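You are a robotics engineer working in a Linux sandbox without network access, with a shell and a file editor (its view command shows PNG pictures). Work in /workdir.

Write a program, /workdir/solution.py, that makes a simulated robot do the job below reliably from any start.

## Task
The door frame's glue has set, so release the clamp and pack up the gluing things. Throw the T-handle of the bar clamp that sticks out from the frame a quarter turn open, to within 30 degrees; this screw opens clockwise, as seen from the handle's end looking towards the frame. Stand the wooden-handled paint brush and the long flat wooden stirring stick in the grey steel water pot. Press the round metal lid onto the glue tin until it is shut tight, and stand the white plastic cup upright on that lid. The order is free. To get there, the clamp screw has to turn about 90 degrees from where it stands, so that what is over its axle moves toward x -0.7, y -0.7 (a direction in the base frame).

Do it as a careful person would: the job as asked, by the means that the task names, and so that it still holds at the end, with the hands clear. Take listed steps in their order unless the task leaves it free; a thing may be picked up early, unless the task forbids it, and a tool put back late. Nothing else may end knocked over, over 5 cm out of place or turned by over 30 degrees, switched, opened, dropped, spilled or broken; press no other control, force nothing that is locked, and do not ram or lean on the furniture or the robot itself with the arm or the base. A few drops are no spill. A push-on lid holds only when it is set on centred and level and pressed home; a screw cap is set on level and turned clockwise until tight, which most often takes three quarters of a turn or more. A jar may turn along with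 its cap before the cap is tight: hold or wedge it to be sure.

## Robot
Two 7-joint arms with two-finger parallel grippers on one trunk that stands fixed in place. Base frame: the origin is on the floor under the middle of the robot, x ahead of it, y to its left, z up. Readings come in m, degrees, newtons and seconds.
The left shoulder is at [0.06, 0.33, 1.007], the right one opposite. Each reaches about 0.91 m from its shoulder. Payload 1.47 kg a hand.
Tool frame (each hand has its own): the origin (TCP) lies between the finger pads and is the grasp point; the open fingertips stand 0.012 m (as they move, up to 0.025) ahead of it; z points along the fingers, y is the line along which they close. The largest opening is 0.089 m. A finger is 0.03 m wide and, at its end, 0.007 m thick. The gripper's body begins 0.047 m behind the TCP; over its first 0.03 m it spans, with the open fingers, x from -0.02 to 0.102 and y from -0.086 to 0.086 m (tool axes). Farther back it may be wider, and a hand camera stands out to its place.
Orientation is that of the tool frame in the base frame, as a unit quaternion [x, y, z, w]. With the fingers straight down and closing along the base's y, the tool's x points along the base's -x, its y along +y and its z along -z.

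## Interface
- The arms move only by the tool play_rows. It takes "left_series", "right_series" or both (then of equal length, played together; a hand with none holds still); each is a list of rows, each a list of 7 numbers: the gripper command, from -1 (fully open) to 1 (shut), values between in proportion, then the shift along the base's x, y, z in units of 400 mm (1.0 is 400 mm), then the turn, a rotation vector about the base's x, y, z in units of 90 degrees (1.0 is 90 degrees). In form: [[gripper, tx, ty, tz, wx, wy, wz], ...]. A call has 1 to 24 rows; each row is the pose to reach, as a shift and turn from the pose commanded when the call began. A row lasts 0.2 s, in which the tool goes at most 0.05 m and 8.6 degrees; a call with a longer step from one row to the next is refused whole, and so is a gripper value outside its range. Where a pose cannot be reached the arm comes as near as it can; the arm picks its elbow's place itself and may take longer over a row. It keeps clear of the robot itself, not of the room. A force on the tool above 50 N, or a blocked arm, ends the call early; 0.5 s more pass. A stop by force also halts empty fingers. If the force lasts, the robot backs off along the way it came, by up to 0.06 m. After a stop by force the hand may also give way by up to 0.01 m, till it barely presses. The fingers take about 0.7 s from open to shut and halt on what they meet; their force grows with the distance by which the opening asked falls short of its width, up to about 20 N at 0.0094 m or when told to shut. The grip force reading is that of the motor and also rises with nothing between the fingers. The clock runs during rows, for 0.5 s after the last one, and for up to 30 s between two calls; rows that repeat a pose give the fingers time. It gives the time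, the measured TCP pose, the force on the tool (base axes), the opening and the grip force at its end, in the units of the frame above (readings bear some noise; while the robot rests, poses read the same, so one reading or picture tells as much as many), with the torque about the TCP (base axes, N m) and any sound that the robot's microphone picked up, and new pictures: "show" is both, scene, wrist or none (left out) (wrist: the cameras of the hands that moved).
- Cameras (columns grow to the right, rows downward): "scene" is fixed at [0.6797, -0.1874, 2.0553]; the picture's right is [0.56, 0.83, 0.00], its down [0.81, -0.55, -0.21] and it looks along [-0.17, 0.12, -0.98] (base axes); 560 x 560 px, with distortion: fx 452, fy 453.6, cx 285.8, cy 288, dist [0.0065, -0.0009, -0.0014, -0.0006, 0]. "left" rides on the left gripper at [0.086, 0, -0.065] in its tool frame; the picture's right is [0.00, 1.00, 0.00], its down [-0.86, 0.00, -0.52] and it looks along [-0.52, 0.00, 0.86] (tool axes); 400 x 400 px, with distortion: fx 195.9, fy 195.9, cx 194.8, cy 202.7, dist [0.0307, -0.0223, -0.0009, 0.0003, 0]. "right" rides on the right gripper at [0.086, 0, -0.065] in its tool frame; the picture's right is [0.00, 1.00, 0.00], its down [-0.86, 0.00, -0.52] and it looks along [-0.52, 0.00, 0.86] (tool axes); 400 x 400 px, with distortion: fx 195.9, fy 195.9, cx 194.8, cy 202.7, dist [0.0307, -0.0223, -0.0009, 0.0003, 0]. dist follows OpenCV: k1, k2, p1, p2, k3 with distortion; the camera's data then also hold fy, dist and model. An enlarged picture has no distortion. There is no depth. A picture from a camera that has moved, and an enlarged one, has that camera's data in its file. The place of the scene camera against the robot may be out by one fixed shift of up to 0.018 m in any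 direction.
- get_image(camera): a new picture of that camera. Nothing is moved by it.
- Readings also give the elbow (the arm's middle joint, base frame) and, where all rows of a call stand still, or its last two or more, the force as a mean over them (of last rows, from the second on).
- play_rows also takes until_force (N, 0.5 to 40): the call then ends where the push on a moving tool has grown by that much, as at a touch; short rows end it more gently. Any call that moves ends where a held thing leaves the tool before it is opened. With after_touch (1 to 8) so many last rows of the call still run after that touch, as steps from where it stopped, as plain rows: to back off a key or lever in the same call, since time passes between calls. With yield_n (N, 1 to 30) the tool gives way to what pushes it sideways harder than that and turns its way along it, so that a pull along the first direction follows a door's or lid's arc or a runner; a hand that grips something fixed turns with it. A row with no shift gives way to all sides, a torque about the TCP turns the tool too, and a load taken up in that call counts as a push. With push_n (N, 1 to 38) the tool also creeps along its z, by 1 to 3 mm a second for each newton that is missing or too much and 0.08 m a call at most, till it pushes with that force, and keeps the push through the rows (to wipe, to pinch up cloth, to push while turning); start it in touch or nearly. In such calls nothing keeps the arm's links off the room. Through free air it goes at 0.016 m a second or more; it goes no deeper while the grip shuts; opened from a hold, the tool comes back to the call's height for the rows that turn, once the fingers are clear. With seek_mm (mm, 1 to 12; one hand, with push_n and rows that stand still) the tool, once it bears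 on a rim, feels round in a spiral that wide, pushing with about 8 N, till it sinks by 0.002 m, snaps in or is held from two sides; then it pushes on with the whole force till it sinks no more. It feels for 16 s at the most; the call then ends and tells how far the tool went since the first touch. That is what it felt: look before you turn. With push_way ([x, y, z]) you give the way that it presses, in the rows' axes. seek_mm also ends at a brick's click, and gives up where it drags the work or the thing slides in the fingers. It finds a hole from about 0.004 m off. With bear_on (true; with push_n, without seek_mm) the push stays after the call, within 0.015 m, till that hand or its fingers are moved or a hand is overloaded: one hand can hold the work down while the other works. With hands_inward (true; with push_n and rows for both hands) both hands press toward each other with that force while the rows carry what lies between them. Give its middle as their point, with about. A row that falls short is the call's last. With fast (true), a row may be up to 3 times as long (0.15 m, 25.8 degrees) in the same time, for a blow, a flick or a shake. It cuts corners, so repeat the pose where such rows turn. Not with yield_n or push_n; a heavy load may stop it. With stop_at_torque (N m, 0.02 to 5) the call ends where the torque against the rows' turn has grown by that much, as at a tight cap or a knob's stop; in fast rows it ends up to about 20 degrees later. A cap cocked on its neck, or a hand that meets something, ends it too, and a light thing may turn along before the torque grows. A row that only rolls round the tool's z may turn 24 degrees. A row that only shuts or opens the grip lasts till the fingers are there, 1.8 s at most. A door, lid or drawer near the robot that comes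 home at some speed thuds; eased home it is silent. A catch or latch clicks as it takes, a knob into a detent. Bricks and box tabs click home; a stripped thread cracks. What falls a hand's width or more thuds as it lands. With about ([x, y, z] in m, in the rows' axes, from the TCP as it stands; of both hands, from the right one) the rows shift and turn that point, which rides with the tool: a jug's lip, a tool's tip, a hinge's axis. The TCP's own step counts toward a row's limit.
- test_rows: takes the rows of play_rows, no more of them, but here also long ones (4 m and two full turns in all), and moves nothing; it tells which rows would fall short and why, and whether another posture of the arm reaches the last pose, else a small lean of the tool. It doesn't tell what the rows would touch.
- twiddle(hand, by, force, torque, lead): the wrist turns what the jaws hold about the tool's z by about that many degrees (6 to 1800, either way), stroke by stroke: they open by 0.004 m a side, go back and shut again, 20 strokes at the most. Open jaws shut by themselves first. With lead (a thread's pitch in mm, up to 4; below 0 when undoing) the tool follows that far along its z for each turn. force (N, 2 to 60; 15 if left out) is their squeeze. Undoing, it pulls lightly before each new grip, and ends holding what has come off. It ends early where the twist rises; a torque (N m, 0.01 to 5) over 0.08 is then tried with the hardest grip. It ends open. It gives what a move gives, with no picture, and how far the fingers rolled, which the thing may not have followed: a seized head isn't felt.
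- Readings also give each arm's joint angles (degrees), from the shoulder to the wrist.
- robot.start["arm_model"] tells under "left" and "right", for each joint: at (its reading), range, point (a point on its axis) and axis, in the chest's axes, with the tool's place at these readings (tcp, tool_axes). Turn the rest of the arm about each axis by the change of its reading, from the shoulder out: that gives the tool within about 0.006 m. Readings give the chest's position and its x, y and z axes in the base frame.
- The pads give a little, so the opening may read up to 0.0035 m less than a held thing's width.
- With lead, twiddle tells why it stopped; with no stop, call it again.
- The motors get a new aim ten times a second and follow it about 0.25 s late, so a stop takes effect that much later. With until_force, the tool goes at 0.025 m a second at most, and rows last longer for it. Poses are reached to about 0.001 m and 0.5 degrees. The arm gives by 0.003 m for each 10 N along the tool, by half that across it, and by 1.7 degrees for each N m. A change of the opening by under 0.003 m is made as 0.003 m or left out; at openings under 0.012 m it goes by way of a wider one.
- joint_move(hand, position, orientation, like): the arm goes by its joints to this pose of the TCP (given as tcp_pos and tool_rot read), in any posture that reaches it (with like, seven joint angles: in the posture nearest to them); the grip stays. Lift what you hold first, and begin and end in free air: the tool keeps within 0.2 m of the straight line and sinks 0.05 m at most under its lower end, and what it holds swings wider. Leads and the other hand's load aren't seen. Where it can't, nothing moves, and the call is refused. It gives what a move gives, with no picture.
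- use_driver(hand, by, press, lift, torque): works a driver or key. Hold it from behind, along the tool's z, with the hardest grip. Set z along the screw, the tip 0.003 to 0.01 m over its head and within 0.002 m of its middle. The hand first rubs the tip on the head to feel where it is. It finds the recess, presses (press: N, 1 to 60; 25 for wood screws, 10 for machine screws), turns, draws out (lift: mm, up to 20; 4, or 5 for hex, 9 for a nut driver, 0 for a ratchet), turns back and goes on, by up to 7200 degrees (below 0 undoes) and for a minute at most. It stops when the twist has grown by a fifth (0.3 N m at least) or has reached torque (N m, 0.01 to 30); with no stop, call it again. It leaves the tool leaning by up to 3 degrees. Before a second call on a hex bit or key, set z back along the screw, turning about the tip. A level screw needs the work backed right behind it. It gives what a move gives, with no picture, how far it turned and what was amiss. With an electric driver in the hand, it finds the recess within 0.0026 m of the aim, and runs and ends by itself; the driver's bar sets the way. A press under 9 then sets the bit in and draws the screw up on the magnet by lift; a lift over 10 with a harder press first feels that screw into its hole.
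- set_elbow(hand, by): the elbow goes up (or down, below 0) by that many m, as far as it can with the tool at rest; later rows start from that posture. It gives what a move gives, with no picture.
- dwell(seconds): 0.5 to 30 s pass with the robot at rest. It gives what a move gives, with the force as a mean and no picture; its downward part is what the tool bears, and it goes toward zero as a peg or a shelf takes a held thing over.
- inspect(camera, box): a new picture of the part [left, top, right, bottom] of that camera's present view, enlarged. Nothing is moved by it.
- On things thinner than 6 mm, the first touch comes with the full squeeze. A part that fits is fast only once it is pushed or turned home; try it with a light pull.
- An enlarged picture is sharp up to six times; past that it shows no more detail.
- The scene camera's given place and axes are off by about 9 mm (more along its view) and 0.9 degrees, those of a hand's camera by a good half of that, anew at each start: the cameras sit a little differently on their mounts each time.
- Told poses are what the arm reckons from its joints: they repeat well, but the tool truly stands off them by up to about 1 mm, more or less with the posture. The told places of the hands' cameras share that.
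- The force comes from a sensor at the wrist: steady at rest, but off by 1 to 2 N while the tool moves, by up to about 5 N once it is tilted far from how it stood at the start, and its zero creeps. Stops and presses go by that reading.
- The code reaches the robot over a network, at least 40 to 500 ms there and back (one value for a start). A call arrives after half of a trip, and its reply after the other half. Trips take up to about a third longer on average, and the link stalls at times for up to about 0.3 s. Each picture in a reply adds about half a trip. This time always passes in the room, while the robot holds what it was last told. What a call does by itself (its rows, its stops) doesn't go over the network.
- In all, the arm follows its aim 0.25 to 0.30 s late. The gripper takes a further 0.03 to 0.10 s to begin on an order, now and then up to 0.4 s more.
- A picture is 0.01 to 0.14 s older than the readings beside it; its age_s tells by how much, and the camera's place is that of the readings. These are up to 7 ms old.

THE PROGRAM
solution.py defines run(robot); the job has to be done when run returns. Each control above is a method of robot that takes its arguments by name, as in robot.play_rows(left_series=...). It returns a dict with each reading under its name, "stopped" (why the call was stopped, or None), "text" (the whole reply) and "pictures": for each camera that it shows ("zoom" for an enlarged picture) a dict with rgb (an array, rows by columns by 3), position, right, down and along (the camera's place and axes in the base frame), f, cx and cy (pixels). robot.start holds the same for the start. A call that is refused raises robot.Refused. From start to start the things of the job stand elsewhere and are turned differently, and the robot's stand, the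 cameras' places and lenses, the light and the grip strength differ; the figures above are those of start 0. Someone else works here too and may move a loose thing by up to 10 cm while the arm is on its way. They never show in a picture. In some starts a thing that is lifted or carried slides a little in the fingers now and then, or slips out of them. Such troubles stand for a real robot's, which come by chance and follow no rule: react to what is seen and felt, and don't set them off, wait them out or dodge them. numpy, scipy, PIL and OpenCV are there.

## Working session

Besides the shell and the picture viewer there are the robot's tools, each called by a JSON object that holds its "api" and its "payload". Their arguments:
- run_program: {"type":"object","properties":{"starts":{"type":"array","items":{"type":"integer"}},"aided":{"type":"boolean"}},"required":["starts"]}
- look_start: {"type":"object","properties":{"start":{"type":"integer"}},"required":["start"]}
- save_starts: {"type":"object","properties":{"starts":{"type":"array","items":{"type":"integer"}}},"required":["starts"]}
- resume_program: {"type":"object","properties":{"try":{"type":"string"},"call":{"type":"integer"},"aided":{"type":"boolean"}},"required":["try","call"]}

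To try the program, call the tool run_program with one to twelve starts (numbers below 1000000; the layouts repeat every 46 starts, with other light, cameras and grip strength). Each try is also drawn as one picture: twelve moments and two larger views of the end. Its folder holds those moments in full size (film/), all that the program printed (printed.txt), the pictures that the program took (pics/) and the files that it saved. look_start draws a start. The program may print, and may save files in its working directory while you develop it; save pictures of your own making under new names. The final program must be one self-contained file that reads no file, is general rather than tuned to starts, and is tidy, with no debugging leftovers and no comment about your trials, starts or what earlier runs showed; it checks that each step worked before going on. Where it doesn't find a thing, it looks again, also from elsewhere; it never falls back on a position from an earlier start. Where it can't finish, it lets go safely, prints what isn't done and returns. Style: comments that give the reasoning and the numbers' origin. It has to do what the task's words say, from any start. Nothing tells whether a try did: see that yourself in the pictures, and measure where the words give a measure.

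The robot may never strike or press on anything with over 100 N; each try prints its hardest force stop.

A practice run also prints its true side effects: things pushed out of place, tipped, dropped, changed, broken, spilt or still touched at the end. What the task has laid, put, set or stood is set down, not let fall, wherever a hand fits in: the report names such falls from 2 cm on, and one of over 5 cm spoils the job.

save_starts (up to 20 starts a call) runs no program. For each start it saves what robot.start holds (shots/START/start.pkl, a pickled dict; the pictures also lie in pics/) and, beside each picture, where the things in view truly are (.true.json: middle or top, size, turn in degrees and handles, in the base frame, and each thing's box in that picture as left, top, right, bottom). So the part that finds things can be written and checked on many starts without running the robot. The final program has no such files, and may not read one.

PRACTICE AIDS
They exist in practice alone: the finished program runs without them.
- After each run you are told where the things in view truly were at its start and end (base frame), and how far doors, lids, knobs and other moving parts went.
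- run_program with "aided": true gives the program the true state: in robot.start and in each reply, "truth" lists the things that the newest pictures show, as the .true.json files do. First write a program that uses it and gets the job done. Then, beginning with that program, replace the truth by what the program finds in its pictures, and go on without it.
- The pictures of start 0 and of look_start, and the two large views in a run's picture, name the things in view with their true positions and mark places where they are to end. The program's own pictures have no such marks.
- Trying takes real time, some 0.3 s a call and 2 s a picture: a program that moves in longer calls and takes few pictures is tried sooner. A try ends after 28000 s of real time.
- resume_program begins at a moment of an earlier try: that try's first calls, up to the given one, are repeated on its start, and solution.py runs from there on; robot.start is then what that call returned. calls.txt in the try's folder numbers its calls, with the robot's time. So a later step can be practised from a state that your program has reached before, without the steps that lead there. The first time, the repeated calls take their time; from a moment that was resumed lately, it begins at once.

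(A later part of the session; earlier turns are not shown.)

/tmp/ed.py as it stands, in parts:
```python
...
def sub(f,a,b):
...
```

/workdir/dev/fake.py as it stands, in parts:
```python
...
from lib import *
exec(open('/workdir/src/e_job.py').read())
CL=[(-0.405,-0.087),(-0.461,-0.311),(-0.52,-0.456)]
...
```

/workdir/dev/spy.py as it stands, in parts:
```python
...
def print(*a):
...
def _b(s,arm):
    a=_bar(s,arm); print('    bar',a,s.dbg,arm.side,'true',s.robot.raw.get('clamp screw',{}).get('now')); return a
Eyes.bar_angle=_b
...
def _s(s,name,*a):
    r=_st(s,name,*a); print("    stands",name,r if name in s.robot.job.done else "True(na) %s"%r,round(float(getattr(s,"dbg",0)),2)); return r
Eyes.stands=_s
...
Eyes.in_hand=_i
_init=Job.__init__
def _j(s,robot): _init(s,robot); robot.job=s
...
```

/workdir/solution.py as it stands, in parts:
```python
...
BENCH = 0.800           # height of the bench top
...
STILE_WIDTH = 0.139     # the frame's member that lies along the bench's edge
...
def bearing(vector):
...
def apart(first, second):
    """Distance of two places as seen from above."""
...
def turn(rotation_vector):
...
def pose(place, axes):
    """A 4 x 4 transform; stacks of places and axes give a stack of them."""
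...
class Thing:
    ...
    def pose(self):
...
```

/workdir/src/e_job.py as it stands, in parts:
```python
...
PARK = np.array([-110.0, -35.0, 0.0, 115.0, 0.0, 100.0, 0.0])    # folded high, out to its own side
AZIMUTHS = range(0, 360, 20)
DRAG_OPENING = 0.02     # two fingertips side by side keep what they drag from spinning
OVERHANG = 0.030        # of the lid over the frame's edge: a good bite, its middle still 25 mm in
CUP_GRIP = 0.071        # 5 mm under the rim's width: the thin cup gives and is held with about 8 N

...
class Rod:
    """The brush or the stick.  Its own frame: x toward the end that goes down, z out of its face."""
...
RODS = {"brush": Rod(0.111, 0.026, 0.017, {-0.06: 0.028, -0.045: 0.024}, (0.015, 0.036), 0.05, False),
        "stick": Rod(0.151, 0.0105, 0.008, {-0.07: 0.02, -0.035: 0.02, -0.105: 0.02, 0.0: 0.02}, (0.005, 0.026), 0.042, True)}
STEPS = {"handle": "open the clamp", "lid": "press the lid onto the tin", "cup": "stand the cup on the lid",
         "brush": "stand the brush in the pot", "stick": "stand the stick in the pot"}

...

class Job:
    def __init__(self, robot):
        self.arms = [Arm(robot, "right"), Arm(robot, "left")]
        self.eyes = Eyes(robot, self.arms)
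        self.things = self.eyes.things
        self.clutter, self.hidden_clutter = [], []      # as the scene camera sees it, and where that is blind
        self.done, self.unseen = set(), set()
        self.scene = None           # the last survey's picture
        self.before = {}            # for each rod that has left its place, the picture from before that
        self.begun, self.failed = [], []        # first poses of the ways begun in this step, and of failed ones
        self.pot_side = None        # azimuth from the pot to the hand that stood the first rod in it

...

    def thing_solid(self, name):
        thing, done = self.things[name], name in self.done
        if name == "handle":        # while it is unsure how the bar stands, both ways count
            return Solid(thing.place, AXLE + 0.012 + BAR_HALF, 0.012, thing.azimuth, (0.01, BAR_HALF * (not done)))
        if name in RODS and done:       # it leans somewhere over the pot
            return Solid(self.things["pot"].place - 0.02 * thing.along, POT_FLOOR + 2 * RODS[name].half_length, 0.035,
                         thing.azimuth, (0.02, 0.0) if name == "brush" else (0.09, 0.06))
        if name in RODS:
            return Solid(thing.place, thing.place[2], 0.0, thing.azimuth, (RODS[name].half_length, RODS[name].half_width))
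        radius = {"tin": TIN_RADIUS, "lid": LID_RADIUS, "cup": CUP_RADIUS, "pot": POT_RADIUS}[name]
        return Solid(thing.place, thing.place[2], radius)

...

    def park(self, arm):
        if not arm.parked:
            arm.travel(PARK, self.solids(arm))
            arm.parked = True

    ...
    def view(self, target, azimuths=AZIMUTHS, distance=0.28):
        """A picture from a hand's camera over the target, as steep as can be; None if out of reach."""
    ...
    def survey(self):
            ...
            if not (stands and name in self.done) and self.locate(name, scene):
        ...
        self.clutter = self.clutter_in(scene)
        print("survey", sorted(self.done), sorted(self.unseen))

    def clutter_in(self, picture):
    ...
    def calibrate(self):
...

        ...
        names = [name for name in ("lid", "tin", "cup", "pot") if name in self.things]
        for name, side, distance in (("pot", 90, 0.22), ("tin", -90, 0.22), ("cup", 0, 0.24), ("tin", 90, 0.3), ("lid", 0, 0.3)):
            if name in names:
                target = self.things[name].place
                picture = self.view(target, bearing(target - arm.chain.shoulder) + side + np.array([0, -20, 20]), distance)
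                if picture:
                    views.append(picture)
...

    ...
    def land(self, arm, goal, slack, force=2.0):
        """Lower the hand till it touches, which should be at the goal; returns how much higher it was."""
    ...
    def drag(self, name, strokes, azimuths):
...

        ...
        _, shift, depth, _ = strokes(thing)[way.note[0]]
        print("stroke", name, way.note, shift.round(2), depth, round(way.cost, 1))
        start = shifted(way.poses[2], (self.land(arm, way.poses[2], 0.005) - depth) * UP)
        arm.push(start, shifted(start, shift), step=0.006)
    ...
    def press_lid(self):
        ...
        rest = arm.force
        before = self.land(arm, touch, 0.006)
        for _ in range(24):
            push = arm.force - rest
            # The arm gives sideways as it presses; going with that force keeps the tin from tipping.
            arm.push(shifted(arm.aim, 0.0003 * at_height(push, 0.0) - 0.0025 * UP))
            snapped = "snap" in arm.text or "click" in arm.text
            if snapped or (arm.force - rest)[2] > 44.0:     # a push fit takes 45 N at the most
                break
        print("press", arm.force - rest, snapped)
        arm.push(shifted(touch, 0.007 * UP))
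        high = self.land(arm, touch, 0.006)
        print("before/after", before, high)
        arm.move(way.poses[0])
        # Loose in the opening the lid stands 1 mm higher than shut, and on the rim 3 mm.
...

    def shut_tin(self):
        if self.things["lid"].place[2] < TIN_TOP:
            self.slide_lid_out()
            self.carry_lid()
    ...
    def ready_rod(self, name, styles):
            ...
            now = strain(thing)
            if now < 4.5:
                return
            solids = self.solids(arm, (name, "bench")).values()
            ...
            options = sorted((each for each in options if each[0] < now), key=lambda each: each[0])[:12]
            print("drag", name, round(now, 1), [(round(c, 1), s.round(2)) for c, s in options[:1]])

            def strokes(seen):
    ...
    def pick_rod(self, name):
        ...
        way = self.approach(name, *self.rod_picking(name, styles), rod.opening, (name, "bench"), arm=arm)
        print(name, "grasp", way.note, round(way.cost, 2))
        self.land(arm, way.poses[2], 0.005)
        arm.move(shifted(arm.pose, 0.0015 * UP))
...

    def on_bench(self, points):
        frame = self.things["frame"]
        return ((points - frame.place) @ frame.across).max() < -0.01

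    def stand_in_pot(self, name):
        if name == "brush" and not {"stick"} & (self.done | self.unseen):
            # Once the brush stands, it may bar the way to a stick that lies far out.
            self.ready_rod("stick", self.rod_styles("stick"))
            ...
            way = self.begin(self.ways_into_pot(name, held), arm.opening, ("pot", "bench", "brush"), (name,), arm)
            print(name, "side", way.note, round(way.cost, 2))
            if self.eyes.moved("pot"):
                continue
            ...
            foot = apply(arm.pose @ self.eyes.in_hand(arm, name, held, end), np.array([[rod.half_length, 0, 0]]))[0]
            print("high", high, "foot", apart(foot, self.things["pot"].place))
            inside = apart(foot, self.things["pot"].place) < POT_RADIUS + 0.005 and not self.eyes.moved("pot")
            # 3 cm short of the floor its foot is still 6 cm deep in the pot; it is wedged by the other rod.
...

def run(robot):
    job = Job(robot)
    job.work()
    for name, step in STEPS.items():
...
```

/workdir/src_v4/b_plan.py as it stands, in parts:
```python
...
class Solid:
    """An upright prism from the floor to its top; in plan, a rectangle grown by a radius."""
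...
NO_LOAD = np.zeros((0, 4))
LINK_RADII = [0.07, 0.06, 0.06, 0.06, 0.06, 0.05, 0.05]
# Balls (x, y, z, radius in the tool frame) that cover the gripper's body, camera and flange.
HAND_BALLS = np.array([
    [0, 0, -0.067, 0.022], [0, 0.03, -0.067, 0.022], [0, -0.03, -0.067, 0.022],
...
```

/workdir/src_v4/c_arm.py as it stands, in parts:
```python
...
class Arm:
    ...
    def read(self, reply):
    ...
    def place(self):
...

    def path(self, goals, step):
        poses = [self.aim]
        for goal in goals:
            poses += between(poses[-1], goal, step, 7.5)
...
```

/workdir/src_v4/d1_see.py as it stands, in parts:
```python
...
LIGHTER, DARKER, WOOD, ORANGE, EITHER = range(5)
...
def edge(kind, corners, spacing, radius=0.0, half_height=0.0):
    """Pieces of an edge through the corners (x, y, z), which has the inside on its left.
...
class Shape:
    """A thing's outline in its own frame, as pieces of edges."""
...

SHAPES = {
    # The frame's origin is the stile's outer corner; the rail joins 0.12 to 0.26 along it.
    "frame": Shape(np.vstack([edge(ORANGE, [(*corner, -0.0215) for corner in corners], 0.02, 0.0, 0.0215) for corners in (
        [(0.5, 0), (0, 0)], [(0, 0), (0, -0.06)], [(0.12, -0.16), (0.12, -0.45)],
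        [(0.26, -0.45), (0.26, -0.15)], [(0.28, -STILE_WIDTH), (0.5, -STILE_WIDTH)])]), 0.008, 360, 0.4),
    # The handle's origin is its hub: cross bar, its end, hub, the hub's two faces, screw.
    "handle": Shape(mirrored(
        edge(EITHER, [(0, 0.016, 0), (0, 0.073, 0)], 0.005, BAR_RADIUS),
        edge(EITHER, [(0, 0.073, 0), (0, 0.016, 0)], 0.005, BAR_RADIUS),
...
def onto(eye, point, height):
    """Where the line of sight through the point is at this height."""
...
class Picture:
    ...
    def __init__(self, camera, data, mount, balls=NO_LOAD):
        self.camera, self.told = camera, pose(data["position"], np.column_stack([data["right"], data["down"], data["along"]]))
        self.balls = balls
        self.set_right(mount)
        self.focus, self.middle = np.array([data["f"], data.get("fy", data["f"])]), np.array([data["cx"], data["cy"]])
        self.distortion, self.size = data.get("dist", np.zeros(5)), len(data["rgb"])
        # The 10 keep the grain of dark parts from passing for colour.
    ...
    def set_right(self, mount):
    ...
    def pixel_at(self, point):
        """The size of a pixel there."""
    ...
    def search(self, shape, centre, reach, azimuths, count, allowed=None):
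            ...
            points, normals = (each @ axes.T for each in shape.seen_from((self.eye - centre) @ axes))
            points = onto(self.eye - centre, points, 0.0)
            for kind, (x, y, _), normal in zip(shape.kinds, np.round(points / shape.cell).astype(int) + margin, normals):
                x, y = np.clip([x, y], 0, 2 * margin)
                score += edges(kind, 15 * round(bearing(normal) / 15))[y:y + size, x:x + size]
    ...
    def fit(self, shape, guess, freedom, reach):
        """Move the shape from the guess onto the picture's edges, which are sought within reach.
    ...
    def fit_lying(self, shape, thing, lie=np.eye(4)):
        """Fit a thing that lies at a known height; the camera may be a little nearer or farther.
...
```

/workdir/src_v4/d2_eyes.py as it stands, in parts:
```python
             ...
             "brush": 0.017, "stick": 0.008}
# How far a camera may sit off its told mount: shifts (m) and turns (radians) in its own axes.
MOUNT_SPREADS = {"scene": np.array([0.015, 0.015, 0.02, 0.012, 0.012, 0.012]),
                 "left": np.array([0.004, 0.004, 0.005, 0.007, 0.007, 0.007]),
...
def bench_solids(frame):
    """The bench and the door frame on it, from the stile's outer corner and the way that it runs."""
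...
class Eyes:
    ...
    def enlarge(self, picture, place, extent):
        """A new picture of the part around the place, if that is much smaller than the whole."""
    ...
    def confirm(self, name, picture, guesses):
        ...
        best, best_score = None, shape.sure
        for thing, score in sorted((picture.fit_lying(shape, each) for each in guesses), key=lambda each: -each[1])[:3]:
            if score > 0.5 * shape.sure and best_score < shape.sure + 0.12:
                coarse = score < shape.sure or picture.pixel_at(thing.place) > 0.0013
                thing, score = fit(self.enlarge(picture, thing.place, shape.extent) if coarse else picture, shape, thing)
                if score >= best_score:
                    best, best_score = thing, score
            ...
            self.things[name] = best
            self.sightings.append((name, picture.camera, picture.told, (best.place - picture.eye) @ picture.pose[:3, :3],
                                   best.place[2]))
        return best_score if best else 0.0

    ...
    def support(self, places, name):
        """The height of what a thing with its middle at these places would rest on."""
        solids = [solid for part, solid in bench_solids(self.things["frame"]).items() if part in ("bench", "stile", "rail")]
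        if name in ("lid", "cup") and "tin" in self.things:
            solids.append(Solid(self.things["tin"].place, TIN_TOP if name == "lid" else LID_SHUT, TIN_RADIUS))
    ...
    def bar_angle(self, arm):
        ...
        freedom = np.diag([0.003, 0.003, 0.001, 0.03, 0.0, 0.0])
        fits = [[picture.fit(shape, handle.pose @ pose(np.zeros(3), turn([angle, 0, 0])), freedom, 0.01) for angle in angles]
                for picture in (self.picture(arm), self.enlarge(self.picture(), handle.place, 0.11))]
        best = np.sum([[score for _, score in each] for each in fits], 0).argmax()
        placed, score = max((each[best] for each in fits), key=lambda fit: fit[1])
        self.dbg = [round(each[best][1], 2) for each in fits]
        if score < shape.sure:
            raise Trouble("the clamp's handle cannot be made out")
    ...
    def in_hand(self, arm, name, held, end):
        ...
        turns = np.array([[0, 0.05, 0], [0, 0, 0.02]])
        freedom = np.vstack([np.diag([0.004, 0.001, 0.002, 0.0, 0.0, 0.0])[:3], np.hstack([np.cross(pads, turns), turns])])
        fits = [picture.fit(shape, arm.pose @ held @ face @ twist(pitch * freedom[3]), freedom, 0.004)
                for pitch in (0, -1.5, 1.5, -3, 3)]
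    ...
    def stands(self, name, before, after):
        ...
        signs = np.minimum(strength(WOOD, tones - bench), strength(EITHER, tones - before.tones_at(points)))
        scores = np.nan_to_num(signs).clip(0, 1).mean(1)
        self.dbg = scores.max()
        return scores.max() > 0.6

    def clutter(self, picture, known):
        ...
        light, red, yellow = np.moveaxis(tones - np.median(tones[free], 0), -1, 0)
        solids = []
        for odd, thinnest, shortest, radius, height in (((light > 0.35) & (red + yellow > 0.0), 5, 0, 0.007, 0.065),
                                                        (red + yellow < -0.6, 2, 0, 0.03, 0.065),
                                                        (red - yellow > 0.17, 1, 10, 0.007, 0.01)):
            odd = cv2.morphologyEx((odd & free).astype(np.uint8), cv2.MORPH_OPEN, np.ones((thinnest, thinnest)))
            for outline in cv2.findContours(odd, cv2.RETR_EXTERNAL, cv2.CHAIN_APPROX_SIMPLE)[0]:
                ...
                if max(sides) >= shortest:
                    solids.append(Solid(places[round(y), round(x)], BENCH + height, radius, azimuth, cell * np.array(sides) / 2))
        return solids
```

```bash
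cd /workdir; python3 - <<'E'
exec(open('/tmp/ed.py').read())
f='d1_see.py'
sub(f,'''    "frame": Shape(np.vstack([edge(ORANGE, [(*corner, -0.0215) for corner in corners], 0.02, 0.0, 0.0215) for corners in (
        [(0.5, 0), (0, 0)], [(0, 0), (0, -0.06)], [(0.12, -0.16), (0.12, -0.45)],
        [(0.26, -0.45), (0.26, -0.15)], [(0.28, -STILE_WIDTH), (0.5, -STILE_WIDTH)])]), 0.008, 360, 0.4),
''','''    "frame": Shape(np.vstack([
        edge(ORANGE, [(*corner, -0.0215) for corner in corners], 0.02, 0.0, 0.0215)
        for corners in ([(0.5, 0), (0, 0)], [(0, 0), (0, -0.06)],
                        [(0.12, -0.16), (0.12, -0.45)], [(0.26, -0.45), (0.26, -0.15)],
                        [(0.28, -STILE_WIDTH), (0.5, -STILE_WIDTH)])]), 0.008, 360, 0.4),
''')
sub(f,'''SHAPES = {
''','''# The outlines' sizes are read off rectified, enlarged pictures of the things.
SHAPES = {
''')
sub(f,'''        self.camera, self.told = camera, pose(data["position"], np.column_stack([data["right"], data["down"], data["along"]]))
        self.balls = balls
        self.set_right(mount)
        self.focus, self.middle = np.array([data["f"], data.get("fy", data["f"])]), np.array([data["cx"], data["cy"]])
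''','''        self.camera, self.balls = camera, balls
        self.told = pose(data["position"], np.column_stack([data["right"], data["down"], data["along"]]))
        self.set_right(mount)
        self.focus = np.array([data["f"], data.get("fy", data["f"])])
        self.middle = np.array([data["cx"], data["cy"]])
''')
sub(f,'''            points = onto(self.eye - centre, points, 0.0)
            for kind, (x, y, _), normal in zip(shape.kinds, np.round(points / shape.cell).astype(int) + margin, normals):
''','''            indices = np.round(onto(self.eye - centre, points, 0.0) / shape.cell).astype(int) + margin
            for kind, (x, y, _), normal in zip(shape.kinds, indices, normals):
''')
f='d2_eyes.py'
sub(f,'''        for thing, score in sorted((picture.fit_lying(shape, each) for each in guesses), key=lambda each: -each[1])[:3]:
            if score > 0.5 * shape.sure and best_score < shape.sure + 0.12:
                coarse = score < shape.sure or picture.pixel_at(thing.place) > 0.0013
                thing, score = fit(self.enlarge(picture, thing.place, shape.extent) if coarse else picture, shape, thing)
''','''        fits = sorted((picture.fit_lying(shape, each) for each in guesses), key=lambda each: -each[1])
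        for thing, score in fits[:3]:
            if score > 0.5 * shape.sure and best_score < shape.sure + 0.12:
                coarse = score < shape.sure or picture.pixel_at(thing.place) > 0.0013
                close = self.enlarge(picture, thing.place, shape.extent) if coarse else picture
                thing, score = fit(close, shape, thing)
''')
sub(f,'''            self.sightings.append((name, picture.camera, picture.told, (best.place - picture.eye) @ picture.pose[:3, :3],
                                   best.place[2]))
''','''            sight = (best.place - picture.eye) @ picture.pose[:3, :3]
            self.sightings.append((name, picture.camera, picture.told, sight, best.place[2]))
''')
sub(f,'''        solids = [solid for part, solid in bench_solids(self.things["frame"]).items() if part in ("bench", "stile", "rail")]
''','''        solids = [bench_solids(self.things["frame"])[part] for part in ("bench", "stile", "rail")]
''')
sub(f,'''        fits = [[picture.fit(shape, handle.pose @ pose(np.zeros(3), turn([angle, 0, 0])), freedom, 0.01) for angle in angles]
''','''        guesses = [handle.pose @ pose(np.zeros(3), turn([angle, 0, 0])) for angle in angles]
        fits = [[picture.fit(shape, guess, freedom, 0.01) for guess in guesses]
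''')
sub(f,'''        self.dbg = [round(each[best][1], 2) for each in fits]
''','')
sub(f,'''        freedom = np.vstack([np.diag([0.004, 0.001, 0.002, 0.0, 0.0, 0.0])[:3], np.hstack([np.cross(pads, turns), turns])])
''','''        slides = np.diag([0.004, 0.001, 0.002, 0.0, 0.0, 0.0])[:3]
        freedom = np.vstack([slides, np.hstack([np.cross(pads, turns), turns])])
''')
sub(f,'''        scores = np.nan_to_num(signs).clip(0, 1).mean(1)
        self.dbg = scores.max()
        return scores.max() > 0.6
''','''        return np.nan_to_num(signs).clip(0, 1).mean(1).max() > 0.6
''')
sub(f,'''        solids = []
        for odd, thinnest, shortest, radius, height in (((light > 0.35) & (red + yellow > 0.0), 5, 0, 0.007, 0.065),
                                                        (red + yellow < -0.6, 2, 0, 0.03, 0.065),
                                                        (red - yellow > 0.17, 1, 10, 0.007, 0.01)):
''','''        # For each kind: where it shows, its least width and length in cells, its margin and its height.
        kinds = (((light > 0.35) & (red + yellow > 0.0), 5, 0, 0.007, 0.065),
                 (red + yellow < -0.6, 2, 0, 0.03, 0.065),
                 (red - yellow > 0.17, 1, 10, 0.007, 0.01))
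        solids = []
        for odd, thinnest, shortest, radius, height in kinds:
''')
sub(f,'''                    solids.append(Solid(places[round(y), round(x)], BENCH + height, radius, azimuth, cell * np.array(sides) / 2))
''','''                    middle, halves = places[round(y), round(x)], cell * np.array(sides) / 2
                    solids.append(Solid(middle, BENCH + height, radius, azimuth, halves))
''')
sub(f,'''# How far a camera may sit off its told mount: shifts (m) and turns (radians) in its own axes.
''','''# How far a camera may sit off its told mount, by the robot's specification: shifts (m) and turns
# (radians) in its own axes.
''')
f='e_job.py'
sub(f,'''        "stick": Rod(0.151, 0.0105, 0.008, {-0.07: 0.02, -0.035: 0.02, -0.105: 0.02, 0.0: 0.02}, (0.005, 0.026), 0.042, True)}
''','''        "stick": Rod(0.151, 0.0105, 0.008, {-0.07: 0.02, -0.035: 0.02, -0.105: 0.02, 0.0: 0.02},
                     (0.005, 0.026), 0.042, True)}
''')
sub(f,'''            return Solid(thing.place, thing.place[2], 0.0, thing.azimuth, (RODS[name].half_length, RODS[name].half_width))
''','''            halves = RODS[name].half_length, RODS[name].half_width
            return Solid(thing.place, thing.place[2], 0.0, thing.azimuth, halves)
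''')
sub(f,'''        print("survey", sorted(self.done), sorted(self.unseen))
''','')
sub(f,'''        for name, side, distance in (("pot", 90, 0.22), ("tin", -90, 0.22), ("cup", 0, 0.24), ("tin", 90, 0.3), ("lid", 0, 0.3)):
            if name in names:
                target = self.things[name].place
                picture = self.view(target, bearing(target - arm.chain.shoulder) + side + np.array([0, -20, 20]), distance)
''','''        for name, side, distance in CALIBRATION_VIEWS:
            if name in names:
                target = self.things[name].place
                azimuths = bearing(target - arm.chain.shoulder) + side + np.array([0, -20, 20])
                picture = self.view(target, azimuths, distance)
''')
sub(f,'''AZIMUTHS = range(0, 360, 20)
''','''AZIMUTHS = range(0, 360, 20)
# What is looked at, how the hand is turned from pointing straight out, and from how far.
CALIBRATION_VIEWS = (("pot", 90, 0.22), ("tin", -90, 0.22), ("cup", 0, 0.24), ("tin", 90, 0.3), ("lid", 0, 0.3))
''')
sub(f,'''        print("stroke", name, way.note, shift.round(2), depth, round(way.cost, 1))
''','')
sub(f,'''        before = self.land(arm, touch, 0.006)
''','''        self.land(arm, touch, 0.006)
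''')
sub(f,'''        print("press", arm.force - rest, snapped)
''','')
sub(f,'''        print("before/after", before, high)
''','')
sub(f,'''            print("drag", name, round(now, 1), [(round(c, 1), s.round(2)) for c, s in options[:1]])
''','')
sub(f,'''        print(name, "grasp", way.note, round(way.cost, 2))
''','')
sub(f,'''            print(name, "side", way.note, round(way.cost, 2))
''','')
sub(f,'''            print("high", high, "foot", apart(foot, self.things["pot"].place))
''','')
# docstrings and the origin of some numbers
sub(f,'''class Job:
    def __init__''','''class Job:
    """The steps of the job, and what is known of the room and of how far the work has got."""

    def __init__''')
sub(f,'''    def thing_solid(self, name):
''','''    def thing_solid(self, name):
        """The room that a thing takes up, as it lies or as its step has left it."""
''')
sub(f,'''    def park(self, arm):
''','''    def park(self, arm):
        """Fold the arm out of the other one's way and out of the scene camera's view of the things."""
''')
sub(f,'''    def shut_tin(self):
''','''    def shut_tin(self):
        """Bring the lid onto the tin unless it lies there, centre it and press it home."""
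''')
sub(f,'''    def on_bench(self, points):
        frame''','''    def on_bench(self, points):
        """Whether all the points lie safely inside the bench's front edge."""
        frame''')
sub(f,'''    def stand_in_pot(self, name):
''','''    def stand_in_pot(self, name):
        """Pick the rod up, lower it by feel to the pot's floor, lean it on the rim and let go."""
''')
sub(f,'''            if now < 4.5:
''','''            if now < 4.5:       # more takes both a gap of a few millimetres and a joint near its limit
''')
sub(f,'''            # The arm gives sideways as it presses; going with that force keeps the tin from tipping.
''','''            # The arm gives sideways as it presses; going with that force keeps the tin from tipping.
            # It gives 0.3 mm a newton, so each step of 2.5 mm adds 8 N at the most.
''')
sub(f,'''def run(robot):
''','''def run(robot):
    """Do the job, and tell of whatever is left undone."""
''')
sub('b_plan.py','''# Balls (x, y, z, radius in the tool frame) that cover the gripper's body, camera and flange.
''','''# Balls (x, y, z, radius in the tool frame) that cover the gripper's body, camera and flange, sized
# from the robot's specification and its outline in the scene camera.
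''')
sub('b_plan.py','''LINK_RADII = [0.07, 0.06, 0.06, 0.06, 0.06, 0.05, 0.05]
''','''LINK_RADII = [0.07, 0.06, 0.06, 0.06, 0.06, 0.05, 0.05]     # elbow, four along the forearm, two at the wrist
''')
sub('c_arm.py','''    def path(self, goals, step):
''','''    def path(self, goals, step):
        """Rows' poses through the goals; they turn by 7.5 degrees at most, where 8.6 are allowed."""
''')
# spy: logging by wrappers
p='/workdir/dev/spy.py'; s=open(p).read()
s=s.replace("print('    bar',a,s.dbg,arm.side","print('    bar',a,arm.side").replace(',round(float(getattr(s,"dbg",0)),2))',')')
s=s.replace("_init=Job.__init__","""_sv=Job.survey
def _v(s): _sv(s); print('survey',sorted(s.done),sorted(s.unseen))
Job.survey=_v
_dr=Job.drag
def _d(s,name,*a): print('stroke',name); return _dr(s,name,*a)
Job.drag=_d
_bg=Job.begin
def _g(s,*a,**k):
    w=_bg(s,*a,**k); print('    begin side ',w.arm.side,w.note,round(w.cost,2)); return w
Job.begin=_g
_cb=Job.calibrate
def _k(s):
    _cb(s); print('survey hidden',[(h.centre[:2].round(3),np.round(h.halves,3),h.top) for h in s.hidden_clutter])
Job.calibrate=_k
_init=Job.__init__""")
open(p,'w').write(s)
E
awk 'length>120 {print FILENAME":"FNR": "length}' src/*.py; python3 dev/build.py; python3 -m pyflakes solution.py 2>&1 | head; python3 -c "import solution"; python3 dev/build.py dev/spy.py; python3 -c "import solution"; cd dev; python3 fake.py 0 34
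```

```text
python3.13: No module named pyflakes
0 ok 8s 2190 r:2.0(30,-15,90) r:1.0(0.0,80,0.0) r:0.1(0.0,80,0.0) r:0.4(0.03,) r:0.3(0.0,160,0.0) r:0.0(160,) r:0.9(20,35,0.0) brush r:1.1(1,-0.06,30) r:0.5(100,) stick r:1.0(-1,-0.07,30) r:0.5(100,)
34 ok 9s 2208 r:0.6(30,0.0,-90) r:0.5(0.0,320,0.0) r:0.0(0.0,320,0.0) r:0.8(0.03,) r:0.3(0.0,80,0.0) r:0.0(80,) r:0.9(20,35,0.0) brush DRAG-brush r:8.7(6,105,15) r:4.1(1,-0.04,15) r:0.5(0.0,) stick r:1.0(-1,-0.07,30) r:0.4(0.0,)
```

```bash
cd /workdir; ls dev
```

```text
all.sh
base.py
build.py
common.py
data.py
ex1.py
ex10.py
ex2.py
ex3.py
ex4.py
ex5.py
ex6.py
ex7.py
ex8.py
ex9.py
eyes_truth.py
fake.py
lib.py
lib2.py
mc.py
rep.sh
show.py
spy.py
stats.py
t1.py
t2.py
t3.py
t32.py
t4.py
t_cal.py
t_cupv.py
t_fr.py
t_hand.py
t_kin.py
t_more.py
t_ov.py
t_prof.py
t_rest.py
t_scene.py
t_stands.py
t_w.py
trk.py
why.py
x_cup.py
```

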